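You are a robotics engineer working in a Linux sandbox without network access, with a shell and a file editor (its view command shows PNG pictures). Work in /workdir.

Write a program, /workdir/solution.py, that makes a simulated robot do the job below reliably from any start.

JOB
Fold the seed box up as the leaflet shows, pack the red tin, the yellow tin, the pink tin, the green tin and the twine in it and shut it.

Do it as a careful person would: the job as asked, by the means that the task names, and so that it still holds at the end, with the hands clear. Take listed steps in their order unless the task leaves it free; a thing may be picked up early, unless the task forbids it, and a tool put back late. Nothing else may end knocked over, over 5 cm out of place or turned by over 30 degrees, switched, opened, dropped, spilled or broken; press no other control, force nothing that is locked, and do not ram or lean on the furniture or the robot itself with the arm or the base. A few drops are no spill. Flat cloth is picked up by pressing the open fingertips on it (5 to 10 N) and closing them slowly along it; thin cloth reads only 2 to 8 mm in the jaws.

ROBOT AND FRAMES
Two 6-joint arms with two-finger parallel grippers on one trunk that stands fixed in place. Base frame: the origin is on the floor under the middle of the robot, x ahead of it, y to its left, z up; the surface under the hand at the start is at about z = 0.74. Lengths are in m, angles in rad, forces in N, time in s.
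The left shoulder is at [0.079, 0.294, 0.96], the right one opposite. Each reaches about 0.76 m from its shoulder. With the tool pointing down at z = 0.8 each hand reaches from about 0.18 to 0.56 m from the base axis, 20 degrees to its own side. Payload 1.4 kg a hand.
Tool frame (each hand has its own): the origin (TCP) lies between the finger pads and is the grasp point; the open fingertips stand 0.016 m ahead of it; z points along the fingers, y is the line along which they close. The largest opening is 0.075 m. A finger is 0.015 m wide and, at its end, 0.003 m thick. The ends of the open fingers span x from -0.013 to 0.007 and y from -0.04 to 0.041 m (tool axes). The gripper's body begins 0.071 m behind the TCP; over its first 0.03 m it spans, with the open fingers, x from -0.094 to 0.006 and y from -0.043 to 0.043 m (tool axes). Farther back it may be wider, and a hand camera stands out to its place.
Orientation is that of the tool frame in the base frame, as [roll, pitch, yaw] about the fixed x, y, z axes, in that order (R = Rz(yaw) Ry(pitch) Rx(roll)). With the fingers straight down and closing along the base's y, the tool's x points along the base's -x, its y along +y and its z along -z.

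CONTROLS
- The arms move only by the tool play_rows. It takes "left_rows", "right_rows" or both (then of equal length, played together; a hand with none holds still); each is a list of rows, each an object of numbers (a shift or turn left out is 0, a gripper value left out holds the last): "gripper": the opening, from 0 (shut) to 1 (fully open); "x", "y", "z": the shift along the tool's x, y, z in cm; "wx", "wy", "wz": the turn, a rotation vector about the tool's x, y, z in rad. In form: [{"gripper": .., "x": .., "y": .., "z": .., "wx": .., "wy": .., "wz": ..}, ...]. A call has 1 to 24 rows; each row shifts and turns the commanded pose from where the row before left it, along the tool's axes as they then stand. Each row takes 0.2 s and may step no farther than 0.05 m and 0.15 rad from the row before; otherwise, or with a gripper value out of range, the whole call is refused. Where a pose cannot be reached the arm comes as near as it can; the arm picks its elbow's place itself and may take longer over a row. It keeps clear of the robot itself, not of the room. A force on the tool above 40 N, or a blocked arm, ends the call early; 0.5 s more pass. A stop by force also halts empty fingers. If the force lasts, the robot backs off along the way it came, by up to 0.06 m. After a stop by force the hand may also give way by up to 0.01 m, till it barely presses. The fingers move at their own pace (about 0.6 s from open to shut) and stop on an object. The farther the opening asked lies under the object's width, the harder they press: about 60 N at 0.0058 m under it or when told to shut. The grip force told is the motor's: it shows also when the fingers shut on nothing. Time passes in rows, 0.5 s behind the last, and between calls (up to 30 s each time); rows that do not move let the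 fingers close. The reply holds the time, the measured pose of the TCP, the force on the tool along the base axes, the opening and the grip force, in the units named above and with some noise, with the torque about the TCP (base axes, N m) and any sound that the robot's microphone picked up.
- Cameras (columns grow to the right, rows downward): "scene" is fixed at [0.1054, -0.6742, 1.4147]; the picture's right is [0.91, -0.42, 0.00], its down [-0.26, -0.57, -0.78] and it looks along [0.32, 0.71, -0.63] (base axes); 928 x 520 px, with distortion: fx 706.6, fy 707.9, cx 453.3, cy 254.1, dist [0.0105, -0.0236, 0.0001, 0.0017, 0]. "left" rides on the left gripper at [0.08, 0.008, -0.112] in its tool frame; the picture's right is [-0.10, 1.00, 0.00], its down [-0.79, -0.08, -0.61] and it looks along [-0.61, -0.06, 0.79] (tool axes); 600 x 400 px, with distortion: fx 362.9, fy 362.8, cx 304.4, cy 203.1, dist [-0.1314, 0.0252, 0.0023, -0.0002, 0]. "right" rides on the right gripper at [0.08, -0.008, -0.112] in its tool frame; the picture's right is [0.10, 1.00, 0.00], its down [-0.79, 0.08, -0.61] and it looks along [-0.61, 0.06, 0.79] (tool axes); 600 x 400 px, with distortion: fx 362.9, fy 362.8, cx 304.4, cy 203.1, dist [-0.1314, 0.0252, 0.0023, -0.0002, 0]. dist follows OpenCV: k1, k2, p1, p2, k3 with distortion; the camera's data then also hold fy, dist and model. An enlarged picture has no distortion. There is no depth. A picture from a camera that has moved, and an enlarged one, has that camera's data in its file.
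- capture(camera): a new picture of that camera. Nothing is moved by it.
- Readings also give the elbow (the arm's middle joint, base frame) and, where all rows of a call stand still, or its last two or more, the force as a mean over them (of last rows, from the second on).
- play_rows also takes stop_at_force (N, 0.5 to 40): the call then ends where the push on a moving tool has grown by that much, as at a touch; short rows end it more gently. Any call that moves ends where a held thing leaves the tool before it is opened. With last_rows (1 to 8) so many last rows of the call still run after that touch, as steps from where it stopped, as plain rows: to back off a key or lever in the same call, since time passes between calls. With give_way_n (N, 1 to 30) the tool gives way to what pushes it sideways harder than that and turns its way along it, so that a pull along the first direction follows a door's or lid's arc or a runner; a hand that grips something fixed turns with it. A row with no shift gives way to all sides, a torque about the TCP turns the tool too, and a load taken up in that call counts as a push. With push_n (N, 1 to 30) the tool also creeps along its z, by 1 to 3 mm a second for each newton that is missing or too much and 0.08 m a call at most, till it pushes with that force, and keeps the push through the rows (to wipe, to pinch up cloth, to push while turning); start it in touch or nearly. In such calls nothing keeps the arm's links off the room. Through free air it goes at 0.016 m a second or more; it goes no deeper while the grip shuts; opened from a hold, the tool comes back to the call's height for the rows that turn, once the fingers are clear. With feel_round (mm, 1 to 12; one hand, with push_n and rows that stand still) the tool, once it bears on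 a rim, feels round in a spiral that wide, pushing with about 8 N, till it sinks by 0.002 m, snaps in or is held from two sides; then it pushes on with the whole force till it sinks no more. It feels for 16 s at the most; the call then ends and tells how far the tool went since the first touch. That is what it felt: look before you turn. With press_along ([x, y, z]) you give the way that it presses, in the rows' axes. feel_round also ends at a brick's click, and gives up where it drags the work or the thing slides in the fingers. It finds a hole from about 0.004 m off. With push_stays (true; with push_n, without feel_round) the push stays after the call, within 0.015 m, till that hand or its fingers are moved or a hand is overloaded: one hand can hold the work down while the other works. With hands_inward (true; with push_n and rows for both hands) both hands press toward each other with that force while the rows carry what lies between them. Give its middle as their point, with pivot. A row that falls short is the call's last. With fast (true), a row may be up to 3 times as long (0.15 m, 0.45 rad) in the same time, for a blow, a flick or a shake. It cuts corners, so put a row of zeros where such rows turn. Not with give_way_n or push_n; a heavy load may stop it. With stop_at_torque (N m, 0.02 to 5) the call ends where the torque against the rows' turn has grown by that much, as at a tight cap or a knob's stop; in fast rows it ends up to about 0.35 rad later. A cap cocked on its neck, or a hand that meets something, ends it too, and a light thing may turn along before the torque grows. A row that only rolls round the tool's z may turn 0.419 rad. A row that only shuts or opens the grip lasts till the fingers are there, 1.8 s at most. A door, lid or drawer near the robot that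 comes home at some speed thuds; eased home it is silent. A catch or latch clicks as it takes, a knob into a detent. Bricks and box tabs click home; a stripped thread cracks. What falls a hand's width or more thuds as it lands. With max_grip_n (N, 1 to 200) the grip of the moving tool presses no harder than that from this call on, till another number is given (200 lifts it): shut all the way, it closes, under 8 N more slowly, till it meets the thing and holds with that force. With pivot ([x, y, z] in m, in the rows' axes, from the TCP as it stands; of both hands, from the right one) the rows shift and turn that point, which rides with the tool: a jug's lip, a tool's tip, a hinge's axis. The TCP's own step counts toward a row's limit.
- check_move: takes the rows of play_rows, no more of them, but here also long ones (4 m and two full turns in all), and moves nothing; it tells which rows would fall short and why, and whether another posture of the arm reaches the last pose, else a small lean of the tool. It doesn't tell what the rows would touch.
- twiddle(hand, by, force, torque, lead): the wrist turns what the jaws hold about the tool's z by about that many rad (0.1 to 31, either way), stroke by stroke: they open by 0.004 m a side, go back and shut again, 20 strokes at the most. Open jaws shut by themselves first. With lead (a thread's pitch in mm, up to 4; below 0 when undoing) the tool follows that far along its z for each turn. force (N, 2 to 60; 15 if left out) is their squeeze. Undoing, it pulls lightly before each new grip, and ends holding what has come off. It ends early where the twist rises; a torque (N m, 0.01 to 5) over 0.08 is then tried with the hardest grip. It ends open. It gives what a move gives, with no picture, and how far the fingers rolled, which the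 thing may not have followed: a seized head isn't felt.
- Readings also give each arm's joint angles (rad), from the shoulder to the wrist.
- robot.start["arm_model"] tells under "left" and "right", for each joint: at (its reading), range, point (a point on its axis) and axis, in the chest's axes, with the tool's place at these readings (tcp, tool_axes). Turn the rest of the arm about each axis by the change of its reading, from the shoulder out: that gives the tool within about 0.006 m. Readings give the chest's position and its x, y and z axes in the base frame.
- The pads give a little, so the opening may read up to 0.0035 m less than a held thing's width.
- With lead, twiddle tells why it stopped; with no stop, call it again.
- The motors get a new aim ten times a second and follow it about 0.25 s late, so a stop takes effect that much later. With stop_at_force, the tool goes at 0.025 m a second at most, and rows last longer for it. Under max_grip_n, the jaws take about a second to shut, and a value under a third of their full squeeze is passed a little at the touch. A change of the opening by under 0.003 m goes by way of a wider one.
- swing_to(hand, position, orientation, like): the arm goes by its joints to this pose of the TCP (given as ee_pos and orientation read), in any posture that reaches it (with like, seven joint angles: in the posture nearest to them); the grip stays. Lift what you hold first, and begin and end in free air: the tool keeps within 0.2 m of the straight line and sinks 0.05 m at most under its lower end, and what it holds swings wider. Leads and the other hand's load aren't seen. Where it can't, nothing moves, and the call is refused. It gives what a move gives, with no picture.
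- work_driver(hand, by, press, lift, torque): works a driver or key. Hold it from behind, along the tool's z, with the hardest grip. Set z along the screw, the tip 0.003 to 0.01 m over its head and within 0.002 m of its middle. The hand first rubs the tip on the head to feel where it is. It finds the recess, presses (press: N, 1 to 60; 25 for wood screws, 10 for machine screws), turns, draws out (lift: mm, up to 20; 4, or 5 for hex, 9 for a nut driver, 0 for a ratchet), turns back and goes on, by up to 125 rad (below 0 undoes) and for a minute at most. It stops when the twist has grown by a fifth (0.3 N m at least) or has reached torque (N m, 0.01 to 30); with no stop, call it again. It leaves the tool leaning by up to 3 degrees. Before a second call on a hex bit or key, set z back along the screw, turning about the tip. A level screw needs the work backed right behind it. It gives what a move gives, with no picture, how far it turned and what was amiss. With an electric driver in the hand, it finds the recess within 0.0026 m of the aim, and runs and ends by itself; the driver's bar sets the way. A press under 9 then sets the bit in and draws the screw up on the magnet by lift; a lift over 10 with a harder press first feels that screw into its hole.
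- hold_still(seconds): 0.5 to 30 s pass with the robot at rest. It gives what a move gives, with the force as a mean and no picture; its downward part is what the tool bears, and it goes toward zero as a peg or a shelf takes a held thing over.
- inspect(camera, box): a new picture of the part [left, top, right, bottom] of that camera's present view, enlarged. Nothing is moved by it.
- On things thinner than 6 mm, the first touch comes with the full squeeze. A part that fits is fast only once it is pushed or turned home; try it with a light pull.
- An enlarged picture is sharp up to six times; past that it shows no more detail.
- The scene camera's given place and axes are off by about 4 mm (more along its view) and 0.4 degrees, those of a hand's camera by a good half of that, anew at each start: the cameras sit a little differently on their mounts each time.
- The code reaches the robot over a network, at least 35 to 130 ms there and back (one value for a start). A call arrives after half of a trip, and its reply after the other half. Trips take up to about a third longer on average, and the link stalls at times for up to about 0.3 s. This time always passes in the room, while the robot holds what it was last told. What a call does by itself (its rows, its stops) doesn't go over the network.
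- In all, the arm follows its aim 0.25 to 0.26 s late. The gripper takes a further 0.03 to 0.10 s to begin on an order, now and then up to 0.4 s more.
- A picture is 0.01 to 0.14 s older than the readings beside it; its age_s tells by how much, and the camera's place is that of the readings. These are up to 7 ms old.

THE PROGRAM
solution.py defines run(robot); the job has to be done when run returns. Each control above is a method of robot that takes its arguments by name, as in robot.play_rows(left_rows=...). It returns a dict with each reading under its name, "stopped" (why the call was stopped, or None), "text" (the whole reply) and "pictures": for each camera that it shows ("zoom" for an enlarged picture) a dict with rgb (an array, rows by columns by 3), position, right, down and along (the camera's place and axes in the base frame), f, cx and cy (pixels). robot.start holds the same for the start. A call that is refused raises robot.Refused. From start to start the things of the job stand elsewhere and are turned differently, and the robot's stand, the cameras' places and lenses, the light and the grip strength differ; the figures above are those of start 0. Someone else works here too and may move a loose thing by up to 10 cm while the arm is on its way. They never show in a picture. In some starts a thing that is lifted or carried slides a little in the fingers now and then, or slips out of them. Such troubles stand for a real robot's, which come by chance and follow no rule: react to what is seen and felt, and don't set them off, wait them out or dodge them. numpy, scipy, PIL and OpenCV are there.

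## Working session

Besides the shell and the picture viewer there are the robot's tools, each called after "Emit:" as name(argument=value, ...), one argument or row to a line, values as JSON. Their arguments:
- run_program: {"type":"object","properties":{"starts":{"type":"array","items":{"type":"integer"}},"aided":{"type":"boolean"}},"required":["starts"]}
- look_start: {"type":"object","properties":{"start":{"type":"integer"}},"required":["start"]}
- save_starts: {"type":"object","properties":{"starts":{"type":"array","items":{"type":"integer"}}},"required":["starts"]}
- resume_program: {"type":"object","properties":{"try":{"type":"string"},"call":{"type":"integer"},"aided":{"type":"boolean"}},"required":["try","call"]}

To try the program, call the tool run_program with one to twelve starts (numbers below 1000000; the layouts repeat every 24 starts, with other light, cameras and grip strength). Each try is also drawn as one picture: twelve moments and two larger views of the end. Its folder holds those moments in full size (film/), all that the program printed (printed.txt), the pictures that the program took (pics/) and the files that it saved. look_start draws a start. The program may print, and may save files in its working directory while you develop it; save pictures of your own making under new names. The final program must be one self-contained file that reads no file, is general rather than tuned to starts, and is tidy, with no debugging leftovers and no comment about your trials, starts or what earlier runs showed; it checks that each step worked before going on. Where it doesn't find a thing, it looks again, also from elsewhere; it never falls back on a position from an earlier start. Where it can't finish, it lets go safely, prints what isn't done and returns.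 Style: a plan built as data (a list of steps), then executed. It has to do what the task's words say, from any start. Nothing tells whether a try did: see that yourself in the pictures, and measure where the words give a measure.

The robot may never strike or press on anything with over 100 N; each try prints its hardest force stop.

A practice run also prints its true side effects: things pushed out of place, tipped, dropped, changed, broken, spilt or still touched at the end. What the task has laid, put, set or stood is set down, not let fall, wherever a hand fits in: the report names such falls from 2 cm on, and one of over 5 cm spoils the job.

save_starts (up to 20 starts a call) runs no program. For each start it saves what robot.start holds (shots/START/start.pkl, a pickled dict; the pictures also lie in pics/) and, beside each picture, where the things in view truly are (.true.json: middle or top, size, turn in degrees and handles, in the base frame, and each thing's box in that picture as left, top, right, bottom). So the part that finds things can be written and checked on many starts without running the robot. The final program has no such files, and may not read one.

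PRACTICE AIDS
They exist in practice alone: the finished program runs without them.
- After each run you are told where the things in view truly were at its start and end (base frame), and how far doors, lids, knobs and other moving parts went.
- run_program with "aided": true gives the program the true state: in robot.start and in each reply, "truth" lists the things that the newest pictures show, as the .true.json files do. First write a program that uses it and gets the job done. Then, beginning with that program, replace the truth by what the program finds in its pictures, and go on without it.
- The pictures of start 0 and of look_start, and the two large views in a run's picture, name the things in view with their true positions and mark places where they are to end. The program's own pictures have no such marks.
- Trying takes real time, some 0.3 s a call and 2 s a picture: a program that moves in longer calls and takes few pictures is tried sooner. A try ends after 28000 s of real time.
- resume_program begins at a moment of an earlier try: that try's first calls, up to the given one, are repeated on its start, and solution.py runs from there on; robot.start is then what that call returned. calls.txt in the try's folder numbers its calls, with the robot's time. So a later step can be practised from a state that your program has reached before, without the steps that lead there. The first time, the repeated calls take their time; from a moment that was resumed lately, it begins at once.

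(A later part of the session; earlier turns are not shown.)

```bash
cd /workdir; cat dev/plan.py; cat dev/dbg.py; cat dev/d1.py
```

```text
PLAN = [
    ('find the flat box and the goods', Job.survey),
    ('far side up', Job.side, 'far side'),
    ('slide the box to where its walls can be folded', Job.place, 'walls'),
    ('near side up', Job.side, 'near side'),
    *[(name + ' in', Job.ear, name) for name in ('far front ear', 'near front ear', 'far back ear', 'near back ear')],
    ('front wall up', Job.front),
    ('inner wall rolled over the ears', Job.roll),
    ('near wing up', Job.wing, 'near wing'),
    ('slide the box to where its lid can be folded', Job.place, 'lid'),
    ('far wing up', Job.wing, 'far wing'),
    ('lid flap up', Job.flap),
    *[('pack the ' + name, Job.pack, name) for name in GOODS],
    ('lid over and flap tucked in', Job.shut),
]
import pickle, time, builtins, os, glob, traceback
TRIES=6; DEV=True
_LOG=open('log.txt','w')
def print(*a,**k): builtins.print(*a,file=_LOG,flush=True)
np.set_printoptions(precision=1, suppress=True, linewidth=200)
TNAMES={'left side':'far side','right side':'near side','left front ear':'far front ear','left back ear':'far back ear','right front ear':'near front ear','right back ear':'near back ear','front wall':'front','wall top':'top','inner wall':'inner','back wall':'back','lid':'lid','lid flap':'flap','left lid wing':'far wing','right lid wing':'near wing'}
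short=lambda n:n if ' ' not in n else ''.join(w[0] for w in n.split()).upper()
LAST={}; GAUGE=[np.eye(4)]
def true_folds(r): return {TNAMES[t['name'][9:]]:t['now'] for t in r.get('truth') or [] if t['name'].startswith('seed box') and t['name'][9:] in TNAMES}
def true_box(r):
    b={t['name']:t for t in r.get('truth') or []}.get('seed box')
    return None if b is None else box_frame(b['centre'][0],b['centre'][1],np.radians(b['yaw']-180))
def tr(r):
    out=[]; T={t['name']:t for t in r.get('truth') or []}; b=T.get('seed box')
    if b:
        s=f"box {b['centre'][0]*1000:.0f} {b['centre'][1]*1000:.0f} {b['yaw']%360-180:.0f}"+(f" tilt {b['tilt']}" if b['tilt'] else '')
        if LAST.get('box')!=s: out.append(s); LAST['box']=s
    for n,a in true_folds(r).items():
        if abs(LAST.get(n,0)-a)>1.0: out.append(f"{short(n)}={a:.0f}"); LAST[n]=a
    for n in GOODS:
        if n in T:
            c=np.array(T[n]['centre'])*1000
            if n in LAST and np.abs(c-LAST[n]).max()>2.5: out.append(f"{n.split()[0]} {c.round().astype(int)}"+(f" tilt {T[n]['tilt']}" if T[n]['tilt']>3 else '')); LAST[n]=c
            LAST.setdefault(n,c)
    return ' '.join(out)
def rep(J,h,label=''):
    H=J.hands; B=J.world.box; a=H[h]; t=apply(inverse(B)@a.T,a.point)*1000; g=apply(inverse(B)@a.goal,a.point)*1000
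    f=lambda v:' '.join(f'{x:.0f}' for x in v).replace('-0 ','0 ')
    print(f"[{H.reading['time_s']:.0f}]{label} {h[0].upper()} {f(t)} e {f(t-g)} w{a.width*1000:.1f}/{H.reading[h+'_finger_force']:.0f} n {f(B[:3,:3].T@a.needed())} |",tr(H.reading),*[l for l in H.reading['text'].split('\n') if 'click' in l or 'thud' in l])
def keep(E,view,reply):
    E.reply=reply; v=copy.copy(view); n=len(glob.glob('v*.pkl'))
    pickle.dump(dict(view=vars(v),box=E.world.box,fold=dict(E.world.fold),true_box=true_box(reply),true_fold=true_folds(reply),truth=reply.get('truth'),time=E.hands.reading['time_s'],errors={h:E.hands[h].error for h in HANDS}),open(f'v{n:03}.pkl','wb'))
def report_survey(E,n):
    b=true_box(E.reply)
    if b is not None: GAUGE[0]=E.world.box@inverse(b); e=inverse(b)@E.world.box; print('survey',n,'shots; gauge',(1000*e[:2,3]).round(1),np.degrees(yaw_of(e)).round(1),tr(E.reply))
def report_look(E):
    r=E.reply; b=true_box(r); s=''
    if b is not None: e=inverse(GAUGE[0]@b)@E.world.box; s=f'err {1000*e[0,3]:.0f} {1000*e[1,3]:.0f} {np.degrees(yaw_of(e)):.0f}'
    print(f"look v{len(glob.glob('v*.pkl'))-1}",s,*[f'{short(n)}:{E.world.fold[n]:.0f}/{a:.0f}' for n,a in true_folds(r).items() if abs(E.world.fold[n]-a)>3.5],'|',tr(r))
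def report_good(E,name,seen):
    t={t['name']:t for t in E.reply.get('truth') or []}.get(name)
    print(f"good v{len(glob.glob('v*.pkl'))-1}",name,seen and round(float(seen[1]),2),t and seen and (1000*(seen[0]-apply(GAUGE[0],t['centre']))[:2]).round(),'|',tr(E.reply))
def snap(J,r=0.22,c=(0,0,0.03)):
    v=SCENE[0]; p=apply(J.world.box,c); u=v.project(p); k=r*v.f[0]/np.linalg.norm(p-v.T[:3,3])
    try: J.robot.inspect(camera='scene',box=[int(max(0,u[0]-k)),int(max(0,u[1]-k*.56)),int(min(927,u[0]+k)),int(min(519,u[1]+k*.56))])
    except Exception: pass
SCENE=[]
class Counted:
    def __init__(s,robot,n=0): s.r=robot; s.n=n; s.start=robot.start; s.Refused=robot.Refused
    def __getattr__(s,k):
        def f(**a): s.n+=1; return getattr(s.r,k)(**a)
        return f
def dev_run(robot,plan,until=99):
    here=os.path.basename(os.getcwd()); st=here.split('start')[-1]; first=0; t=robot.start['time_s']; R=Counted(robot)
    if t>0:
        def key(p): return abs(float(p.split('_')[-1][:-4])-t)
        best=min(sorted(glob.glob(f'/workdir/runs/*_start{st}/ck_*.pkl'))[::-1],key=key); c=pickle.load(open(best,'rb')); print('resume',best,t)
        R.start=c['start']; R.n=c['n']; J=Job(R); first=c['step']; GAUGE[0]=c['gauge']
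        for h in HANDS: vars(J.hands[h]).update(c['arms'][h])
        vars(J.world).update(c['world']); J.world.clutter=J.world.clutter.astype(np.float32); vars(J).update(c['job']); J.hands.take(robot.start)
    else: J=Job(R)
    SCENE.append(View(R.start['pictures']['scene']))
    for k,(title,step,*args) in enumerate(plan):
        if k<first or k>=until: continue
        print('==',k,title); t0=time.process_time(); fails=0; attempt=0
        while fails<TRIES:
            try:
                J.setbacks=attempt; attempt+=1
                if attempt>1: J.recover()
                step(J,*args); break
            except (Trouble,robot.Refused) as e:
                fails+=0.5 if isinstance(e,Moved) else 1; print('TROUBLE',traceback.extract_tb(e.__traceback__)[1:4].__repr__().replace('FrameSummary file ','').replace(os.getcwd(),'').replace('solution.py, line ','').replace('/','')[-120:],str(e)[:200],'|',tr(J.hands.reading)); snap(J)
            except Exception: print('TROUBLE',traceback.format_exc()[-700:]); return
        else: print('GIVEN UP'); return
        J.hands.take(R.hold_still(seconds=0.5))
        job={k:v for k,v in vars(J).items() if k not in('robot','hands','world','router','eyes','hold')}
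        pickle.dump(dict(start=R.start,n=R.n,step=k+1,gauge=GAUGE[0],arms={h:vars(J.hands[h]) for h in HANDS},world={**vars(J.world),'clutter':J.world.clutter.astype(np.float16)},job=job),open(f"ck_{k+1}_{J.hands.reading['time_s']}.pkl",'wb'))
        print(f"-- call {R.n} t {J.hands.reading['time_s']:.0f} cpu {time.process_time()-t0:.0f}")
    if until>len(plan): J.router.go(left=None,right=None); snap(J,0.16); print('DONE')
def run(robot): dev_run(robot,PLAN)
```

Emit:
run_program(
  starts=[24,25,26,27,28,29,30,31,32,33,34,35],
  aided=true,
)

```text
start 24: the program ran to its end; ended at 1468 s after 774 calls; force stops 1, the hardest at 45 N; side effects: none; picture: runs/063_start24/film.png
truly, at the start (base frame, m): seed box middle [0.29, 0.097, 0.741], turned 173.0 degrees; red tin middle [0.596, 0.084, 0.755], turned -31.0 degrees; seed box inside top [0.29, 0.095, 0.743], turned 173.0 degrees; yellow tin middle [0.595, 0.018, 0.755], turned -14.0 degrees; pink tin middle [0.593, -0.048, 0.755], turned 3.0 degrees; green tin middle [0.592, -0.114, 0.755], turned 20.0 degrees; twine middle [0.59, -0.18, 0.756], turned -91.0 degrees; hand towel middle [0.34, -0.266, 0.76]; seed box left lid wing middle [0.374, -0.118, 0.741], turned to 0.0 degrees (shut 90.0, open 0.0); seed box lid flap middle [0.252, -0.192, 0.741], turned to 0.0 degrees (shut 90.0, open 0.0); seed box lid middle [0.264, -0.101, 0.741], turned to -0.0 degrees (shut 90.0, open 0.0); seed box front wall middle [0.303, 0.198, 0.741], turned to -0.0 degrees (shut 90.0, open 0.0); seed box wall top middle [0.307, 0.227, 0.741], turned to 0.0 degrees (shut 90.0, open 0.0); seed box left back ear middle [0.398, -0.02, 0.741], turned to 0.0 degrees (shut 90.0, open 0.0); seed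 box inner wall middle [0.311, 0.255, 0.741], turned to 0.0 degrees (shut 90.0, open 0.0); seed box back wall middle [0.277, -0.004, 0.741], turned to -0.0 degrees (shut 90.0, open 0.0)
truly, at the end (base frame, m): seed box middle [0.377, 0.149, 0.741], turned 178.0 degrees; red sock middle [0.264, -0.469, 0.767]; red sock middle [0.397, -0.465, 0.765]; dark wooden tray middle [0.328, -0.465, 0.76], turned -90.0 degrees; hand towel middle [0.353, -0.255, 0.76]; seed box wall top middle [0.379, 0.222, 0.793], turned to 88.2 degrees (shut 90.0, open 0.0); seed box right front ear middle [0.312, 0.224, 0.767], turned to 89.6 degrees (shut 90.0, open 0.0); seed box front wall middle [0.379, 0.225, 0.767], turned to 89.4 degrees (shut 90.0, open 0.0); seed box inner wall middle [0.379, 0.218, 0.768], turned to 91.1 degrees (shut 90.0, open 0.0); green t-shirt middle [0.563, 0.443, 0.779]; seed box lid flap middle [0.379, 0.214, 0.768], turned to 86.1 degrees (shut 90.0, open 0.0); folded grey t-shirt middle [0.623, -0.435, 0.771], turned -89.0 degrees; seed box left front ear middle [0.447, 0.22, 0.767], turned to 89.6 degrees (shut 90.0, open 0.0); seed box right side middle [0.281, 0.151, 0.767], turned to 89.5 degrees (shut 90.0, open 0.0); seed box right lid wing middle [0.289, 0.147, 0.772], turned to 101.9 degrees (shut 90.0, open 0.0); folded blue t-shirt middle [0.633, -0.431, 0.75], turned -91.0 degrees
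truly, parts that move: seed box left lid wing turns from 90 (shut) to 0 (open) degrees: 0 at the start, 0 to 172 on the way, 102 at the end; seed box lid flap turns from 90 (shut) to 0 (open) degrees: 0 at the start, 0 to 112.1 on the way, 86.1 at the end; seed box lid turns from 90 (shut) to 0 (open) degrees: -0 at the start, -0.2 to 93.7 on the way, 93.7 at the end; seed box front wall turns from 90 (shut) to 0 (open) degrees: -0 at the start, -0.3 to 93.9 on the way, 89.4 at the end; seed box wall top turns from 90 (shut) to 0 (open) degrees: 0 at the start, -0.3 to 89.7 on the way, 88.2 at the end; seed box left back ear turns from 90 (shut) to 0 (open) degrees: 0 at the start, -0.7 to 152.1 on the way, 89.6 at the end; seed box inner wall turns from 90 (shut) to 0 (open) degrees: 0 at the start, -1.1 to 124.6 on the way, 91.1 at the end; seed box back wall turns from 90 (shut) to 0 (open) degrees: -0 at the start, -0.5 to 90.5 on the way, 87.7 at the end

start 25: the program ran to its end; ended at 1112 s after 574 calls; force stops 0; side effects: none; picture: runs/063_start25/film.png
truly, at the start (base frame, m): seed box middle [0.329, 0.241, 0.741], turned 154.0 degrees; red tin middle [0.625, 0.259, 0.755], turned -33.0 degrees; seed box inside top [0.328, 0.239, 0.743], turned 154.0 degrees; yellow tin middle [0.622, 0.194, 0.755], turned -16.0 degrees; pink tin middle [0.619, 0.128, 0.755], turned 1.0 degrees; green tin middle [0.615, 0.062, 0.755], turned 18.0 degrees; twine middle [0.612, -0.004, 0.756], turned -93.0 degrees; red sock middle [0.264, -0.369, 0.767]; dark wooden tray middle [0.328, -0.365, 0.76], turned -90.0 degrees; red sock middle [0.397, -0.365, 0.765]; seed box right side middle [0.219, 0.295, 0.741], turned to 0.0 degrees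 (shut 90.0, open 0.0); hand towel middle [0.34, -0.166, 0.76]; seed box front wall middle [0.374, 0.332, 0.741], turned to -0.0 degrees (shut 90.0, open 0.0); seed box right front ear middle [0.265, 0.387, 0.741], turned to -0.0 degrees (shut 90.0, open 0.0); seed box right back ear middle [0.174, 0.204, 0.741], turned to 0.0 degrees (shut 90.0, open 0.0); seed box back wall middle [0.283, 0.149, 0.741], turned to -0.0 degrees (shut 90.0, open 0.0)
truly, at the end (base frame, m): seed box middle [0.361, 0.248, 0.742], turned -172.0 degrees; red tin middle [0.625, 0.259, 0.755], turned -33.0 degrees; seed box inside top [0.362, 0.246, 0.743], turned -172.0 degrees; yellow tin middle [0.622, 0.194, 0.755], turned -16.0 degrees; pink tin middle [0.619, 0.128, 0.755], turned 1.0 degrees; green tin middle [0.615, 0.062, 0.755], turned 18.0 degrees; twine middle [0.612, -0.004, 0.756], turned -93.0 degrees; seed box wall top middle [0.351, 0.321, 0.793], turned to 89.3 degrees (shut 90.0, open 0.0); seed box inner wall middle [0.351, 0.317, 0.768], turned to 89.9 degrees (shut 90.0, open 0.0); seed box front wall middle [0.35, 0.324, 0.767], turned to 89.4 degrees (shut 90.0, open 0.0); seed box left front ear middle [0.417, 0.33, 0.767], turned to 89.6 degrees (shut 90.0, open 0.0); seed box left side middle [0.457, 0.262, 0.767], turned to 89.6 degrees (shut 90.0, open 0.0); seed box right front ear middle [0.284, 0.311, 0.767], turned to 89.6 degrees (shut 90.0, open 0.0); seed box right side middle [0.266, 0.234, 0.767], turned to 89.2 degrees (shut 90.0, open 0.0); seed box left back ear middle [0.44, 0.185, 0.767], turned to 88.5 degrees (shut 90.0, open 0.0); seed box right back ear middle [0.305, 0.165, 0.768], turned to 88.5 degrees (shut 90.0, open 0.0)
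truly, parts that move: seed box right side turns from 90 (shut) to 0 (open) degrees: 0 at the start, 0 to 130.8 on the way, 89.2 at the end; seed box front wall turns from 90 (shut) to 0 (open) degrees: -0 at the start, -1 to 93.9 on the way, 89.4 at the end; seed box right front ear turns from 90 (shut) to 0 (open) degrees: -0 at the start, -0 to 151.8 on the way, 89.6 at the end; seed box right back ear turns from 90 (shut) to 0 (open) degrees: 0 at the start, 0 to 151.9 on the way, 88.5 at the end; seed box back wall turns from 90 (shut) to 0 (open) degrees: -0 at the start, -1.9 to 13.4 on the way, -0.2 at the end; seed box lid turns from 90 (shut) to 0 (open) degrees: -0 at the start, -0.1 to 67.1 on the way, 24.9 at the end; seed box left lid wing turns from 90 (shut) to 0 (open) degrees: 0 at the start, 0 to 172 on the way, 102.4 at the end; seed box left back ear turns from 90 (shut) to 0 (open) degrees: 0 at the start, 0 to 151.8 on the way, 88.5 at the end

start 26: the program ran to its end; ended at 1349 s after 684 calls; force stops 0; side effects: none; picture: runs/063_start26/film.png
truly, at the start (base frame, m): seed box middle [0.314, 0.003, 0.741], turned 151.0 degrees; red tin middle [0.561, -0.179, 0.755], turned 127.0 degrees; seed box inside top [0.313, 0.002, 0.743], turned 151.0 degrees; yellow tin middle [0.587, -0.118, 0.755], turned 144.0 degrees; pink tin middle [0.613, -0.057, 0.755], turned 161.0 degrees; green tin middle [0.638, 0.004, 0.755], turned 178.0 degrees; twine middle [0.664, 0.065, 0.756], turned 67.0 degrees; seed box left back ear middle [0.371, -0.145, 0.741], turned to 0.0 degrees (shut 90.0, open 0.0); seed box left lid wing middle [0.312, -0.228, 0.741], turned to 0.0 degrees (shut 90.0, open 0.0); seed box right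 front ear middle [0.257, 0.152, 0.741], turned to -0.0 degrees (shut 90.0, open 0.0); seed box front wall middle [0.364, 0.093, 0.741], turned to -0.0 degrees (shut 90.0, open 0.0); seed box wall top middle [0.378, 0.118, 0.741], turned to -0.0 degrees (shut 90.0, open 0.0); seed box inner wall middle [0.392, 0.143, 0.741], turned to -0.0 degrees (shut 90.0, open 0.0); seed box right side middle [0.207, 0.063, 0.741], turned to 0.0 degrees (shut 90.0, open 0.0); seed box lid middle [0.216, -0.171, 0.741], turned to -0.0 degrees (shut 90.0, open 0.0); seed box back wall middle [0.264, -0.086, 0.741], turned to -0.0 degrees (shut 90.0, open 0.0)
truly, at the end (base frame, m): seed box middle [0.37, 0.084, 0.741], turned -178.0 degrees; hand towel middle [0.34, -0.367, 0.76]; red sock middle [0.264, -0.569, 0.767]; red sock middle [0.397, -0.565, 0.765]; dark wooden tray middle [0.328, -0.565, 0.76], turned -90.0 degrees; green t-shirt middle [0.562, 0.339, 0.779]; seed box wall top middle [0.368, 0.158, 0.793], turned to 88.1 degrees (shut 90.0, open 0.0); seed box right front ear middle [0.301, 0.156, 0.767], turned to 89.6 degrees (shut 90.0, open 0.0); folded grey t-shirt middle [0.623, -0.535, 0.771], turned -89.0 degrees; seed box front wall middle [0.368, 0.161, 0.767], turned to 89.4 degrees (shut 90.0, open 0.0); seed box inner wall middle [0.368, 0.154, 0.768], turned to 91.1 degrees (shut 90.0, open 0.0); seed box lid flap middle [0.369, 0.15, 0.766], turned to 85.4 degrees (shut 90.0, open 0.0); folded blue t-shirt middle [0.633, -0.531, 0.75], turned -91.0 degrees
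truly, parts that move: seed box left back ear turns from 90 (shut) to 0 (open) degrees: 0 at the start, -1.7 to 152.2 on the way, 89.6 at the end; seed box left lid wing turns from 90 (shut) to 0 (open) degrees: 0 at the start, 0 to 172 on the way, 102 at the end; seed box right front ear turns from 90 (shut) to 0 (open) degrees: -0 at the start, -0.6 to 152.2 on the way, 89.6 at the end; seed box front wall turns from 90 (shut) to 0 (open) degrees: -0 at the start, -3.4 to 93.3 on the way, 89.4 at the end; seed box wall top turns from 90 (shut) to 0 (open) degrees: -0 at the start, -0.1 to 89.6 on the way, 88.1 at the end; seed box inner wall turns from 90 (shut) to 0 (open) degrees: -0 at the start, -0.1 to 123.6 on the way, 91.1 at the end; seed box right side turns from 90 (shut) to 0 (open) degrees: 0 at the start, 0 to 134.7 on the way, 89.6 at the end; seed box lid turns from 90 (shut) to 0 (open) degrees: -0 at the start, -0.7 to 94.3 on the way, 94.3 at the end

start 27: the program ran to its end; ended at 799 s after 358 calls; force stops 0; side effects: none; picture: runs/063_start27/film.png
truly, at the start (base frame, m): seed box middle [0.305, -0.009, 0.742], turned 180.0 degrees; red tin middle [0.553, -0.126, 0.755], turned 143.0 degrees; seed box inside top [0.305, -0.011, 0.743], turned 180.0 degrees; yellow tin middle [0.561, -0.061, 0.755], turned 160.0 degrees; pink tin middle [0.569, 0.005, 0.755], turned 177.0 degrees; green tin middle [0.577, 0.07, 0.755], turned -166.0 degrees; twine middle [0.585, 0.136, 0.756], turned 83.0 degrees; seed box lid middle [0.305, -0.209, 0.742], turned to 0.5 degrees (shut 90.0, open 0.0); seed box left lid wing middle [0.416, -0.212, 0.742], turned to -0.0 degrees (shut 90.0, open 0.0); seed box back wall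 middle [0.305, -0.112, 0.742], turned to 0.0 degrees (shut 90.0, open 0.0); seed box left back ear middle [0.427, -0.111, 0.742], turned to 0.1 degrees (shut 90.0, open 0.0); seed box lid flap middle [0.305, -0.301, 0.743], turned to 0.1 degrees (shut 90.0, open 0.0); seed box left side middle [0.427, -0.01, 0.742], turned to -0.0 degrees (shut 90.0, open 0.0); seed box right lid wing middle [0.193, -0.212, 0.742], turned to -0.0 degrees (shut 90.0, open 0.0); seed box front wall middle [0.305, 0.093, 0.742], turned to -0.0 degrees (shut 90.0, open 0.0); seed box wall top middle [0.305, 0.122, 0.742], turned to 0.0 degrees (shut 90.0, open 0.0)
truly, at the end (base frame, m): seed box middle [0.397, -0.003, 0.741], turned 168.0 degrees; red tin middle [0.553, -0.126, 0.755], turned 143.0 degrees; seed box inside top [0.397, -0.005, 0.743], turned 168.0 degrees; yellow tin middle [0.561, -0.061, 0.755], turned 160.0 degrees; pink tin middle [0.569, 0.005, 0.755], turned 177.0 degrees; green tin middle [0.577, 0.07, 0.755], turned -166.0 degrees; twine middle [0.585, 0.136, 0.756], turned 83.0 degrees; seed box left front ear middle [0.529, 0.073, 0.761], turned to -0.0 degrees (shut 90.0, open 0.0); seed box left side middle [0.507, -0.027, 0.761], turned to 51.0 degrees (shut 90.0, open 0.0); wooden tin tray middle [0.569, 0.005, 0.745], turned -97.0 degrees; seed box front wall middle [0.419, 0.097, 0.742], turned to 0.0 degrees (shut 90.0, open 0.0); seed box wall top middle [0.425, 0.125, 0.742], turned to 0.0 degrees (shut 90.0, open 0.0); seed box inner wall middle [0.431, 0.153, 0.742], turned to 0.0 degrees (shut 90.0, open 0.0); seed box left back ear middle [0.485, -0.127, 0.762], turned to 1.2 degrees (shut 90.0, open 0.0); seed box back wall middle [0.375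, -0.103, 0.742], turned to 0.0 degrees (shut 90.0, open 0.0); hand towel middle [0.346, -0.362, 0.76]
truly, parts that move: seed box lid turns from 90 (shut) to 0 (open) degrees: 0.5 at the start, 0.4 to 0.6 on the way, 0.5 at the end; seed box left lid wing turns from 90 (shut) to 0 (open) degrees: -0 at the start, -0 to -0 on the way, -0 at the end; seed box back wall turns from 90 (shut) to 0 (open) degrees: 0 at the start, 0 to 6.2 on the way, 0 at the end; seed box left back ear turns from 90 (shut) to 0 (open) degrees: 0.1 at the start, 0.1 to 4.6 on the way, 1.2 at the end; seed box lid flap turns from 90 (shut) to 0 (open) degrees: 0.1 at the start, 0.1 to 0.8 on the way, 0.8 at the end; seed box left side turns from 90 (shut) to 0 (open) degrees: -0 at the start, -0 to 110.6 on the way, 51 at the end; seed box right lid wing turns from 90 (shut) to 0 (open) degrees: -0 at the start, -0 to -0 on the way, -0 at the end; seed box front wall turns from 90 (shut) to 0 (open) degrees: -0 at the start, -0.1 to -0 on the way, 0 at the end

start 28: the program ran to its end; ended at 2464 s after 1099 calls; force stops 0; side effects: none; picture: runs/063_start28/film.png
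truly, at the start (base frame, m): seed box middle [0.358, 0.262, 0.741], turned -179.0 degrees; red tin middle [0.573, 0.266, 0.755], turned -26.0 degrees; seed box inside top [0.358, 0.26, 0.743], turned -179.0 degrees; yellow tin middle [0.578, 0.2, 0.755], turned -9.0 degrees; pink tin middle [0.583, 0.134, 0.755], turned 8.0 degrees; green tin middle [0.588, 0.068, 0.755], turned 25.0 degrees; twine middle [0.593, 0.002, 0.756], turned -86.0 degrees; red sock middle [0.264, -0.369, 0.767]; dark wooden tray middle [0.328, -0.365, 0.76], turned -90.0 degrees; red sock middle [0.397, -0.365, 0.765]; seed box right side middle [0.235, 0.259, 0.741], turned to 0.0 degrees (shut 90.0, open 0.0); seed box right front ear middle [0.233, 0.361, 0.741], turned to -0.0 degrees (shut 90.0, open 0.0); seed box front wall middle [0.355, 0.364, 0.741], turned to -0.0 degrees (shut 90.0, open 0.0); seed box wall top middle [0.354, 0.393, 0.741], turned to -0.0 degrees (shut 90.0, open 0.0); seed box right back ear middle [0.238, 0.157, 0.741], turned to 0.0 degrees (shut 90.0, open 0.0); seed box inner wall middle [0.354, 0.421, 0.741], turned to -0.0 degrees (shut 90.0, open 0.0)
truly, at the end (base frame, m): seed box middle [0.356, 0.233, 0.741], turned -172.0 degrees; red tin middle [0.297, 0.25, 0.753], turned -12.0 degrees; seed box inside top [0.356, 0.231, 0.743], turned -172.0 degrees; yellow tin middle [0.406, 0.26, 0.753], turned 16.0 degrees; pink tin middle [0.415, 0.212, 0.753], turned -56.0 degrees; green tin middle [0.305, 0.196, 0.753], turned -53.0 degrees; twine middle [0.36, 0.223, 0.754], turned -51.0 degrees; seed box back wall middle [0.37, 0.132, 0.743], turned to 2.8 degrees (shut 90.0, open 0.0); seed box right back ear middle [0.299, 0.15, 0.767], turned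 to 88.3 degrees (shut 90.0, open 0.0); seed box left back ear middle [0.434, 0.169, 0.767], turned to 88.4 degrees (shut 90.0, open 0.0); seed box right side middle [0.26, 0.219, 0.767], turned to 89.2 degrees (shut 90.0, open 0.0); seed box left side middle [0.452, 0.247, 0.767], turned to 89.2 degrees (shut 90.0, open 0.0); seed box lid middle [0.383, 0.043, 0.777], turned to 24.3 degrees (shut 90.0, open 0.0); seed box wall top middle [0.345, 0.306, 0.793], turned to 87.9 degrees (shut 90.0, open 0.0); seed box inner wall middle [0.346, 0.302, 0.768], turned to 91.3 degrees (shut 90.0, open 0.0); seed box right lid wing middle [0.296, 0.036, 0.795], turned to 102.1 degrees (shut 90.0, open 0.0)
truly, parts that move: seed box right side turns from 90 (shut) to 0 (open) degrees: 0 at the start, 0 to 136.3 on the way, 89.2 at the end; seed box right front ear turns from 90 (shut) to 0 (open) degrees: -0 at the start, -2.6 to 152.1 on the way, 90.1 at the end; seed box front wall turns from 90 (shut) to 0 (open) degrees: -0 at the start, -3.2 to 93.3 on the way, 89.4 at the end; seed box wall top turns from 90 (shut) to 0 (open) degrees: -0 at the start, -0.5 to 90.7 on the way, 87.9 at the end; seed box right back ear turns from 90 (shut) to 0 (open) degrees: 0 at the start, -37.3 to 151.9 on the way, 88.3 at the end; seed box inner wall turns from 90 (shut) to 0 (open) degrees: -0 at the start, -0.8 to 122.6 on the way, 91.3 at the end; seed box right lid wing turns from 90 (shut) to 0 (open) degrees: 0 at the start, 0 to 172 on the way, 102.1 at the end; seed box lid turns from 90 (shut) to 0 (open) degrees: 0 at the start, -0.1 to 67.3 on the way, 24.3 at the end

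start 29: the program ran to its end; ended at 1290 s after 657 calls; force stops 0; side effects: none; picture: runs/063_start29/film.png
truly, at the start (base frame, m): seed box middle [0.358, 0.067, 0.741], turned 172.0 degrees; red tin middle [0.574, -0.142, 0.755], turned 143.0 degrees; seed box inside top [0.357, 0.065, 0.743], turned 172.0 degrees; yellow tin middle [0.582, -0.076, 0.755], turned 160.0 degrees; pink tin middle [0.59, -0.011, 0.755], turned 177.0 degrees; green tin middle [0.598, 0.055, 0.755], turned -166.0 degrees; twine middle [0.606, 0.12, 0.756], turned 83.0 degrees; red sock middle [0.314, -0.519, 0.767]; dark wooden tray middle [0.378, -0.515, 0.76], turned -90.0 degrees; seed box wall top middle [0.375, 0.197, 0.741], turned to -0.0 degrees (shut 90.0, open 0.0); seed box front wall middle [0.371, 0.168, 0.741], turned to -0.0 degrees (shut 90.0, open 0.0); seed box inner wall middle [0.379, 0.225, 0.741], turned to -0.0 degrees (shut 90.0, open 0.0); red sock middle [0.447, -0.515, 0.765]; seed box right front ear middle [0.25, 0.185, 0.741], turned to -0.0 degrees (shut 90.0, open 0.0); seed box right side middle [0.237, 0.083, 0.741], turned to 0.0 degrees (shut 90.0, open 0.0); seed box left front ear middle [0.492, 0.152, 0.741], turned to -0.0 degrees (shut 90.0, open 0.0)
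truly, at the end (base frame, m): seed box middle [0.379, 0.089, 0.741], turned 180.0 degrees; red sock middle [0.314, -0.519, 0.767]; dark wooden tray middle [0.378, -0.515, 0.76], turned -90.0 degrees; hand towel middle [0.39, -0.316, 0.76]; red sock middle [0.447, -0.515, 0.765]; seed box wall top middle [0.379, 0.162, 0.793], turned to 87.1 degrees (shut 90.0, open 0.0); seed box right front ear middle [0.312, 0.163, 0.767], turned to 89.6 degrees (shut 90.0, open 0.0); seed box front wall middle [0.379, 0.165, 0.767], turned to 89.4 degrees (shut 90.0, open 0.0); seed box inner wall middle [0.379, 0.158, 0.768], turned to 92.2 degrees (shut 90.0, open 0.0); green t-shirt middle [0.61, 0.39, 0.779]; seed box lid flap middle [0.379, 0.154, 0.768], turned to 86.0 degrees (shut 90.0, open 0.0)
truly, parts that move: seed box wall top turns from 90 (shut) to 0 (open) degrees: -0 at the start, -0 to 88.6 on the way, 87.1 at the end; seed box front wall turns from 90 (shut) to 0 (open) degrees: -0 at the start, -0.1 to 93.7 on the way, 89.4 at the end; seed box inner wall turns from 90 (shut) to 0 (open) degrees: -0 at the start, -0 to 124 on the way, 92.2 at the end; seed box right front ear turns from 90 (shut) to 0 (open) degrees: -0 at the start, -0 to 151.4 on the way, 89.6 at the end; seed box right side turns from 90 (shut) to 0 (open) degrees: 0 at the start, 0 to 132 on the way, 89.5 at the end; seed box left front ear turns from 90 (shut) to 0 (open) degrees: -0 at the start, -0.4 to 151.9 on the way, 89.6 at the end; seed box right back ear turns from 90 (shut) to 0 (open) degrees: 0 at the start, 0 to 152.2 on the way, 89.6 at the end; seed box back wall turns from 90 (shut) to 0 (open) degrees: -0 at the start, -1.3 to 90.5 on the way, 87.7 at the end

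start 30: the program ran to its end; ended at 1474 s after 798 calls; force stops 0; side effects: none; picture: runs/063_start30/film.png
truly, at the start (base frame, m): seed box middle [0.344, 0.137, 0.741], turned 157.0 degrees; red tin middle [0.546, -0.117, 0.755], turned 145.0 degrees; seed box inside top [0.343, 0.136, 0.743], turned 157.0 degrees; yellow tin middle [0.552, -0.051, 0.755], turned 162.0 degrees; pink tin middle [0.557, 0.014, 0.755], turned 179.0 degrees; green tin middle [0.563, 0.08, 0.755], turned -164.0 degrees; twine middle [0.569, 0.146, 0.756], turned 85.0 degrees; seed box left lid wing middle [0.366, -0.093, 0.741], turned to 0.0 degrees (shut 90.0, open 0.0); seed box front wall middle [0.384, 0.231, 0.741], turned to -0.0 degrees (shut 90.0, open 0.0); seed box lid middle [0.265, -0.046, 0.741], turned to 0.0 degrees (shut 90.0, open 0.0); seed box right front ear middle [0.273, 0.28, 0.741], turned to -0.0 degrees (shut 90.0, open 0.0); seed box wall top middle [0.396, 0.258, 0.741], turned to -0.0 degrees (shut 90.0, open 0.0); seed box lid flap middle [0.228, -0.13, 0.741], turned to 0.0 degrees (shut 90.0, open 0.0); seed box inner wall middle [0.407, 0.284, 0.741], turned to -0.0 degrees (shut 90.0, open 0.0); seed box right side middle [0.232, 0.186, 0.741], turned to 0.0 degrees (shut 90.0, open 0.0); seed box left back ear middle [0.416, -0.004, 0.741], turned to 0.0 degrees (shut 90.0, open 0.0)
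truly, at the end (base frame, m): seed box middle [0.394, 0.162, 0.741], turned 167.0 degrees; red sock middle [0.264, -0.469, 0.767]; red sock middle [0.397, -0.465, 0.765]; dark wooden tray middle [0.328, -0.465, 0.76], turned -90.0 degrees; hand towel middle [0.34, -0.266, 0.76]; seed box right front ear middle [0.346, 0.249, 0.767], turned to 89.6 degrees (shut 90.0, open 0.0); seed box wall top middle [0.411, 0.234, 0.793], turned to 87.7 degrees (shut 90.0, open 0.0); green t-shirt middle [0.56, 0.44, 0.779]; seed box front wall middle [0.412, 0.237, 0.767], turned to 89.5 degrees (shut 90.0, open 0.0); seed box inner wall middle [0.41, 0.23, 0.768], turned to 91.8 degrees (shut 90.0, open 0.0); seed box lid flap middle [0.409, 0.226, 0.768], turned to 85.9 degrees (shut 90.0, open 0.0); seed box right side middle [0.3, 0.185, 0.767], turned to 89.5 degrees (shut 90.0, open 0.0); seed box right lid wing middle [0.308, 0.179, 0.772], turned to 102.7 degrees (shut 90.0, open 0.0); folded grey t-shirt middle [0.623, -0.434, 0.771], turned -89.0 degrees; seed box lid middle [0.393, 0.155, 0.791], turned to 93.5 degrees (shut 90.0, open 0.0); folded blue t-shirt middle [0.633, -0.43, 0.75], turned -91.0 degrees
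truly, parts that move: seed box left lid wing turns from 90 (shut) to 0 (open) degrees: 0 at the start, 0 to 168.2 on the way, 100.4 at the end; seed box front wall turns from 90 (shut) to 0 (open) degrees: -0 at the start, -0.1 to 94.2 on the way, 89.5 at the end; seed box lid turns from 90 (shut) to 0 (open) degrees: 0 at the start, -0.1 to 93.5 on the way, 93.5 at the end; seed box right front ear turns from 90 (shut) to 0 (open) degrees: -0 at the start, -0 to 152.4 on the way, 89.6 at the end; seed box wall top turns from 90 (shut) to 0 (open) degrees: -0 at the start, -0 to 88.4 on the way, 87.7 at the end; seed box lid flap turns from 90 (shut) to 0 (open) degrees: 0 at the start, 0 to 113.1 on the way, 85.9 at the end; seed box inner wall turns from 90 (shut) to 0 (open) degrees: -0 at the start, -1.2 to 124 on the way, 91.8 at the end; seed box right side turns from 90 (shut) to 0 (open) degrees: 0 at the start, 0 to 132.9 on the way, 89.5 at the end

start 31: the program ran to its end; ended at 1558 s after 807 calls; force stops 0; side effects: swap box is still touched; swap box inner is still touched; picture: runs/063_start31/film.png
truly, at the start (base frame, m): seed box middle [0.295, 0.017, 0.741], turned 156.0 degrees; red tin middle [0.604, -0.138, 0.755], turned 153.0 degrees; seed box inside top [0.294, 0.016, 0.743], turned 156.0 degrees; yellow tin middle [0.601, -0.072, 0.755], turned 170.0 degrees; pink tin middle [0.598, -0.006, 0.755], turned -173.0 degrees; green tin middle [0.595, 0.06, 0.755], turned -156.0 degrees; twine middle [0.592, 0.125, 0.756], turned 93.0 degrees; seed box inner wall middle [0.36, 0.163, 0.741], turned to -0.0 degrees (shut 90.0, open 0.0); seed box wall top middle [0.348, 0.137, 0.741], turned to -0.0 degrees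 (shut 90.0, open 0.0); seed box front wall middle [0.336, 0.111, 0.741], turned to -0.0 degrees (shut 90.0, open 0.0); seed box right front ear middle [0.225, 0.16, 0.741], turned to -0.0 degrees (shut 90.0, open 0.0); seed box left front ear middle [0.448, 0.061, 0.741], turned to -0.0 degrees (shut 90.0, open 0.0); seed box left lid wing middle [0.315, -0.213, 0.741], turned to 0.0 degrees (shut 90.0, open 0.0); seed box left back ear middle [0.365, -0.125, 0.741], turned to 0.0 degrees (shut 90.0, open 0.0); seed box lid middle [0.214, -0.165, 0.741], turned to -0.0 degrees (shut 90.0, open 0.0); seed box back wall middle [0.253, -0.076, 0.741], turned to -0.0 degrees (shut 90.0, open 0.0)
truly, at the end (base frame, m): seed box middle [0.382, 0.033, 0.741], turned -173.0 degrees; red tin middle [0.604, -0.138, 0.755], turned 153.0 degrees; seed box inside top [0.382, 0.032, 0.743], turned -173.0 degrees; yellow tin middle [0.601, -0.072, 0.755], turned 170.0 degrees; pink tin middle [0.598, -0.006, 0.755], turned -173.0 degrees; green tin middle [0.595, 0.06, 0.755], turned -156.0 degrees; twine middle [0.592, 0.125, 0.756], turned 93.0 degrees; seed box right front ear middle [0.303, 0.086, 0.769], turned to 112.9 degrees (shut 90.0, open 0.0); seed box wall top middle [0.373, 0.107, 0.796], turned to 15.9 degrees (shut 90.0, open 0.0); seed box inner wall middle [0.376, 0.082, 0.792], turned to 87.7 degrees (shut 90.0, open 0.0); seed box back wall middle [0.394, -0.068, 0.741], turned to 0.1 degrees (shut 90.0, open 0.0); seed box front wall middle [0.373, 0.109, 0.767], turned to 91.6 degrees (shut 90.0, open 0.0); seed box right back ear middle [0.321, -0.049, 0.769], turned to 88.0 degrees (shut 90.0, open 0.0); seed box left back ear middle [0.461, -0.031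, 0.77], turned to 88.7 degrees (shut 90.0, open 0.0); seed box right side middle [0.284, 0.022, 0.767], turned to 85.9 degrees (shut 90.0, open 0.0); seed box left side middle [0.48, 0.045, 0.767], turned to 84.5 degrees (shut 90.0, open 0.0)
truly, parts that move: seed box inner wall turns from 90 (shut) to 0 (open) degrees: -0 at the start, -0.8 to 87.9 on the way, 87.7 at the end; seed box wall top turns from 90 (shut) to 0 (open) degrees: -0 at the start, -0.4 to 16.1 on the way, 15.9 at the end; seed box front wall turns from 90 (shut) to 0 (open) degrees: -0 at the start, -3 to 94.5 on the way, 91.6 at the end; seed box right front ear turns from 90 (shut) to 0 (open) degrees: -0 at the start, -3.2 to 152.4 on the way, 112.9 at the end; seed box left front ear turns from 90 (shut) to 0 (open) degrees: -0 at the start, -0 to 152.3 on the way, 89.6 at the end; seed box left lid wing turns from 90 (shut) to 0 (open) degrees: 0 at the start, 0 to 0.1 on the way, 0.1 at the end; seed box left back ear turns from 90 (shut) to 0 (open) degrees: 0 at the start, -4.1 to 151.7 on the way, 88.7 at the end; seed box lid turns from 90 (shut) to 0 (open) degrees: -0 at the start, -0.2 to 0.8 on the way, 0.2 at the end

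start 32: the program ran to its end; ended at 1401 s after 729 calls; force stops 0; side effects: none; picture: runs/063_start32/film.png
truly, at the start (base frame, m): seed box middle [0.339, 0.122, 0.741], turned -162.0 degrees; red tin middle [0.652, 0.096, 0.755], turned -32.0 degrees; seed box inside top [0.339, 0.12, 0.743], turned -162.0 degrees; yellow tin middle [0.649, 0.03, 0.755], turned -15.0 degrees; pink tin middle [0.647, -0.036, 0.755], turned 2.0 degrees; green tin middle [0.644, -0.102, 0.755], turned 19.0 degrees; twine middle [0.642, -0.168, 0.756], turned -92.0 degrees; seed box right lid wing middle [0.297, -0.106, 0.741], turned to 0.0 degrees (shut 90.0, open 0.0); seed box front wall middle [0.306, 0.219, 0.741], turned to -0.0 degrees (shut 90.0, open 0.0); seed box wall top middle [0.297, 0.246, 0.741], turned to -0.0 degrees (shut 90.0, open 0.0); seed box lid middle [0.402, -0.067, 0.741], turned to 0.0 degrees (shut 90.0, open 0.0); seed box left front ear middle [0.422, 0.258, 0.741], turned to -0.0 degrees (shut 90.0, open 0.0); seed box inner wall middle [0.288, 0.273, 0.741], turned to -0.0 degrees (shut 90.0, open 0.0); seed box right back ear middle [0.255, -0.013, 0.741], turned to 0.0 degrees (shut 90.0, open 0.0); seed box left side middle [0.455, 0.16, 0.741], turned to 0.0 degrees (shut 90.0, open 0.0); seed box lid flap middle [0.431, -0.155, 0.741], turned to 0.0 degrees (shut 90.0, open 0.0)
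truly, at the end (base frame, m): seed box middle [0.39, 0.097, 0.741], turned -180.0 degrees; red sock middle [0.314, -0.519, 0.767]; dark wooden tray middle [0.378, -0.515, 0.76], turned -90.0 degrees; hand towel middle [0.39, -0.317, 0.76]; red sock middle [0.447, -0.515, 0.765]; seed box wall top middle [0.389, 0.171, 0.793], turned to 87.5 degrees (shut 90.0, open 0.0); seed box front wall middle [0.389, 0.174, 0.767], turned to 89.5 degrees (shut 90.0, open 0.0); seed box inner wall middle [0.389, 0.167, 0.768], turned to 92.1 degrees (shut 90.0, open 0.0); seed box lid flap middle [0.389, 0.162, 0.768], turned to 85.8 degrees (shut 90.0, open 0.0); green t-shirt middle [0.61, 0.39, 0.779]; folded grey t-shirt middle [0.673, -0.485, 0.771], turned -89.0 degrees
truly, parts that move: seed box right lid wing turns from 90 (shut) to 0 (open) degrees: 0 at the start, 0 to 172 on the way, 102.3 at the end; seed box front wall turns from 90 (shut) to 0 (open) degrees: -0 at the start, -0.1 to 93 on the way, 89.5 at the end; seed box wall top turns from 90 (shut) to 0 (open) degrees: -0 at the start, -0 to 88.3 on the way, 87.5 at the end; seed box lid turns from 90 (shut) to 0 (open) degrees: 0 at the start, -0.3 to 93.6 on the way, 93.6 at the end; seed box left front ear turns from 90 (shut) to 0 (open) degrees: -0 at the start, -1 to 152.5 on the way, 90.9 at the end; seed box inner wall turns from 90 (shut) to 0 (open) degrees: -0 at the start, -0.1 to 122.6 on the way, 92.1 at the end; seed box right back ear turns from 90 (shut) to 0 (open) degrees: 0 at the start, -2.3 to 151.4 on the way, 89.6 at the end; seed box left side turns from 90 (shut) to 0 (open) degrees: 0 at the start, 0 to 135.1 on the way, 89.5 at the end

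start 33: the program ran to its end; ended at 2696 s after 1236 calls; force stops 1, the hardest at 40 N; side effects: none; picture: runs/063_start33/film.png
truly, at the start (base frame, m): seed box middle [0.298, 0.263, 0.741], turned 177.0 degrees; red tin middle [0.622, 0.008, 0.755], turned 147.0 degrees; seed box inside top [0.298, 0.261, 0.743], turned 177.0 degrees; yellow tin middle [0.625, 0.073, 0.755], turned 164.0 degrees; pink tin middle [0.629, 0.139, 0.755], turned -179.0 degrees; green tin middle [0.633, 0.205, 0.755], turned -162.0 degrees; twine middle [0.637, 0.271, 0.756], turned 87.0 degrees; red sock middle [0.264, -0.369, 0.767]; dark wooden tray middle [0.328, -0.365, 0.76], turned -90.0 degrees; red sock middle [0.397, -0.365, 0.765]; seed box back wall middle [0.292, 0.161, 0.741], turned to -0.0 degrees (shut 90.0, open 0.0); hand towel middle [0.34, -0.167, 0.76]; seed box left side middle [0.42, 0.257, 0.741], turned to 0.0 degrees (shut 90.0, open 0.0); seed box front wall middle [0.303, 0.365, 0.741], turned to -0.0 degrees (shut 90.0, open 0.0); seed box left back ear middle [0.414, 0.155, 0.741], turned to 0.0 degrees (shut 90.0, open 0.0); seed box right side middle [0.176, 0.269, 0.741], turned to 0.0 degrees (shut 90.0, open 0.0)
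truly, at the end (base frame, m): seed box middle [0.368, 0.304, 0.741], turned -155.0 degrees; red tin middle [0.404, 0.347, 0.753], turned -94.0 degrees; seed box inside top [0.369, 0.303, 0.743], turned -155.0 degrees; yellow tin middle [0.44, 0.324, 0.753], turned 166.0 degrees; pink tin middle [0.304, 0.266, 0.753], turned -164.0 degrees; green tin middle [0.307, 0.309, 0.753], turned -102.0 degrees; twine middle [0.372, 0.296, 0.754], turned 96.0 degrees; seed box lid flap middle [0.409, 0.215, 0.909], turned to 58.8 degrees (shut 90.0, open 0.0); seed box wall top middle [0.337, 0.371, 0.793], turned to 83.9 degrees (shut 90.0, open 0.0); seed box inner wall middle [0.339, 0.368, 0.768], turned to 95.2 degrees (shut 90.0, open 0.0); seed box front wall middle [0.336, 0.374, 0.767], turned to 89.5 degrees (shut 90.0, open 0.0); seed box right lid wing middle [0.331, 0.175, 0.83], turned to 102.6 degrees (shut 90.0, open 0.0); seed box right side middle [0.28, 0.264, 0.767], turned to 88.9 degrees (shut 90.0, open 0.0); seed box lid middle [0.418, 0.194, 0.828], turned to 76.7 degrees (shut 90.0, open 0.0); dark wooden tray middle [0.328, -0.365, 0.76], turned -90.0 degrees; red sock middle [0.397, -0.365, 0.765]
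truly, parts that move: seed box back wall turns from 90 (shut) to 0 (open) degrees: -0 at the start, -0.2 to 90.5 on the way, 16.7 at the end; seed box left side turns from 90 (shut) to 0 (open) degrees: 0 at the start, 0 to 124.6 on the way, 88.9 at the end; seed box front wall turns from 90 (shut) to 0 (open) degrees: -0 at the start, -2.4 to 95.9 on the way, 89.5 at the end; seed box left back ear turns from 90 (shut) to 0 (open) degrees: 0 at the start, -1 to 151.7 on the way, 89.1 at the end; seed box right side turns from 90 (shut) to 0 (open) degrees: 0 at the start, 0 to 132.2 on the way, 88.9 at the end; seed box lid turns from 90 (shut) to 0 (open) degrees: 0 at the start, -0.1 to 130.6 on the way, 76.7 at the end; seed box left lid wing turns from 90 (shut) to 0 (open) degrees: 0 at the start, 0 to 172 on the way, 103.2 at the end; seed box right lid wing turns from 90 (shut) to 0 (open) degrees: 0 at the start, 0 to 172 on the way, 102.6 at the end

start 34: the program ran to its end; ended at 1440 s after 750 calls; force stops 0; side effects: none; picture: runs/063_start34/film.png
truly, at the start (base frame, m): seed box middle [0.392, 0.126, 0.741], turned 161.0 degrees; red tin middle [0.635, 0.097, 0.755], turned -31.0 degrees; seed box inside top [0.391, 0.125, 0.743], turned 161.0 degrees; yellow tin middle [0.634, 0.031, 0.755], turned -14.0 degrees; pink tin middle [0.633, -0.035, 0.755], turned 3.0 degrees; green tin middle [0.633, -0.101, 0.755], turned 20.0 degrees; twine middle [0.632, -0.167, 0.756], turned -91.0 degrees; seed box lid flap middle [0.296, -0.149, 0.741], turned to 0.0 degrees (shut 90.0, open 0.0); seed box lid middle [0.326, -0.062, 0.741], turned to 0.0 degrees (shut 90.0, open 0.0); seed box right side middle [0.277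, 0.167, 0.741], turned to 0.0 degrees (shut 90.0, open 0.0); seed box left lid wing middle [0.43, -0.102, 0.741], turned to 0.0 degrees (shut 90.0, open 0.0); seed box right lid wing middle [0.22, -0.028, 0.741], turned to 0.0 degrees (shut 90.0, open 0.0); hand towel middle [0.39, -0.267, 0.76]; seed box right back ear middle [0.243, 0.07, 0.741], turned to 0.0 degrees (shut 90.0, open 0.0); seed box back wall middle [0.358, 0.03, 0.741], turned to -0.0 degrees (shut 90.0, open 0.0); seed box right front ear middle [0.311, 0.263, 0.741], turned to -0.0 degrees (shut 90.0, open 0.0)
truly, at the end (base frame, m): seed box middle [0.388, 0.142, 0.741], turned 179.0 degrees; red sock middle [0.314, -0.469, 0.767]; dark wooden tray middle [0.378, -0.465, 0.76], turned -90.0 degrees; red sock middle [0.447, -0.465, 0.765]; hand towel middle [0.39, -0.266, 0.76]; seed box wall top middle [0.39, 0.215, 0.793], turned to 85.9 degrees (shut 90.0, open 0.0); seed box right front ear middle [0.322, 0.217, 0.767], turned to 89.6 degrees (shut 90.0, open 0.0); seed box front wall middle [0.39, 0.219, 0.767], turned to 89.4 degrees (shut 90.0, open 0.0); seed box inner wall middle [0.39, 0.212, 0.768], turned to 93.2 degrees (shut 90.0, open 0.0); seed box lid flap middle [0.39, 0.207, 0.769], turned to 86.3 degrees (shut 90.0, open 0.0); green t-shirt middle [0.612, 0.472, 0.779]; seed box right side middle [0.292, 0.144, 0.767], turned to 89.5 degrees (shut 90.0, open 0.0); seed box right lid wing middle [0.301, 0.139, 0.772], turned to 102.3 degrees (shut 90.0, open 0.0); seed box lid middle [0.388, 0.135, 0.791], turned to 93.5 degrees (shut 90.0, open 0.0); folded grey t-shirt middle [0.673, -0.435, 0.771], turned -89.0 degrees
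truly, parts that move: seed box lid flap turns from 90 (shut) to 0 (open) degrees: 0 at the start, 0 to 113 on the way, 86.3 at the end; seed box lid turns from 90 (shut) to 0 (open) degrees: 0 at the start, -0.7 to 93.5 on the way, 93.5 at the end; seed box right side turns from 90 (shut) to 0 (open) degrees: 0 at the start, 0 to 135.9 on the way, 89.5 at the end; seed box left lid wing turns from 90 (shut) to 0 (open) degrees: 0 at the start, 0 to 172 on the way, 102 at the end; seed box right lid wing turns from 90 (shut) to 0 (open) degrees: 0 at the start, 0 to 172 on the way, 102.3 at the end; seed box right back ear turns from 90 (shut) to 0 (open) degrees: 0 at the start, -2.1 to 151.2 on the way, 89.6 at the end; seed box back wall turns from 90 (shut) to 0 (open) degrees: -0 at the start, -2 to 90.5 on the way, 87.7 at the end; seed box right front ear turns from 90 (shut) to 0 (open) degrees: -0 at the start, -2 to 152.1 on the way, 89.6 at the end

start 35: the program ran to its end; ended at 1696 s after 948 calls; force stops 0; side effects: none; picture: runs/063_start35/film.png
truly, at the start (base frame, m): seed box middle [0.331, 0.062, 0.741], turned 150.0 degrees; red tin middle [0.638, 0.037, 0.755], turned -47.0 degrees; seed box inside top [0.33, 0.06, 0.743], turned 150.0 degrees; yellow tin middle [0.619, -0.026, 0.755], turned -30.0 degrees; pink tin middle [0.6, -0.089, 0.755], turned -13.0 degrees; green tin middle [0.581, -0.152, 0.755], turned 4.0 degrees; twine middle [0.561, -0.215, 0.756], turned -107.0 degrees; seed box right side middle [0.225, 0.123, 0.741], turned to 0.0 degrees (shut 90.0, open 0.0); red sock middle [0.264, -0.569, 0.767]; seed box right back ear middle [0.174, 0.035, 0.741], turned to 0.0 degrees (shut 90.0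, open 0.0); seed box back wall middle [0.279, -0.027, 0.741], turned to -0.0 degrees (shut 90.0, open 0.0); seed box right front ear middle [0.276, 0.212, 0.741], turned to -0.0 degrees (shut 90.0, open 0.0); dark wooden tray middle [0.328, -0.565, 0.76], turned -90.0 degrees; hand towel middle [0.34, -0.367, 0.76]; seed box front wall middle [0.382, 0.15, 0.741], turned to -0.0 degrees (shut 90.0, open 0.0); red sock middle [0.397, -0.565, 0.765]
truly, at the end (base frame, m): seed box middle [0.375, 0.085, 0.741], turned -179.0 degrees; hand towel middle [0.34, -0.367, 0.76]; red sock middle [0.264, -0.569, 0.767]; red sock middle [0.397, -0.565, 0.765]; dark wooden tray middle [0.328, -0.565, 0.76], turned -90.0 degrees; green t-shirt middle [0.568, 0.343, 0.775]; seed box wall top middle [0.373, 0.158, 0.793], turned to 88.5 degrees (shut 90.0, open 0.0); seed box right front ear middle [0.306, 0.157, 0.767], turned to 89.6 degrees (shut 90.0, open 0.0); seed box front wall middle [0.373, 0.161, 0.767], turned to 89.4 degrees (shut 90.0, open 0.0); folded grey t-shirt middle [0.623, -0.535, 0.771], turned -89.0 degrees; seed box inner wall middle [0.373, 0.154, 0.768], turned to 90.7 degrees (shut 90.0, open 0.0); seed box lid flap middle [0.373, 0.15, 0.768], turned to 85.9 degrees (shut 90.0, open 0.0); folded blue t-shirt middle [0.633, -0.531, 0.75], turned -91.0 degrees; seed box left front ear middle [0.441, 0.159, 0.767], turned to 89.6 degrees (shut 90.0, open 0.0)
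truly, parts that move: seed box right side turns from 90 (shut) to 0 (open) degrees: 0 at the start, 0 to 130 on the way, 89.5 at the end; seed box right back ear turns from 90 (shut) to 0 (open) degrees: 0 at the start, 0 to 151.9 on the way, 89.5 at the end; seed box back wall turns from 90 (shut) to 0 (open) degrees: -0 at the start, -0.9 to 90.5 on the way, 87.7 at the end; seed box right front ear turns from 90 (shut) to 0 (open) degrees: -0 at the start, -0 to 152.2 on the way, 89.6 at the end; seed box front wall turns from 90 (shut) to 0 (open) degrees: -0 at the start, -3.7 to 94.4 on the way, 89.4 at the end; seed box wall top turns from 90 (shut) to 0 (open) degrees: -0 at the start, -0.2 to 90.1 on the way, 88.5 at the end; seed box inner wall turns from 90 (shut) to 0 (open) degrees: -0 at the start, -0.9 to 124.1 on the way, 90.7 at the end; seed box left lid wing turns from 90 (shut) to 0 (open) degrees: 0 at the start, 0 to 171.2 on the way, 96.8 at the end
```

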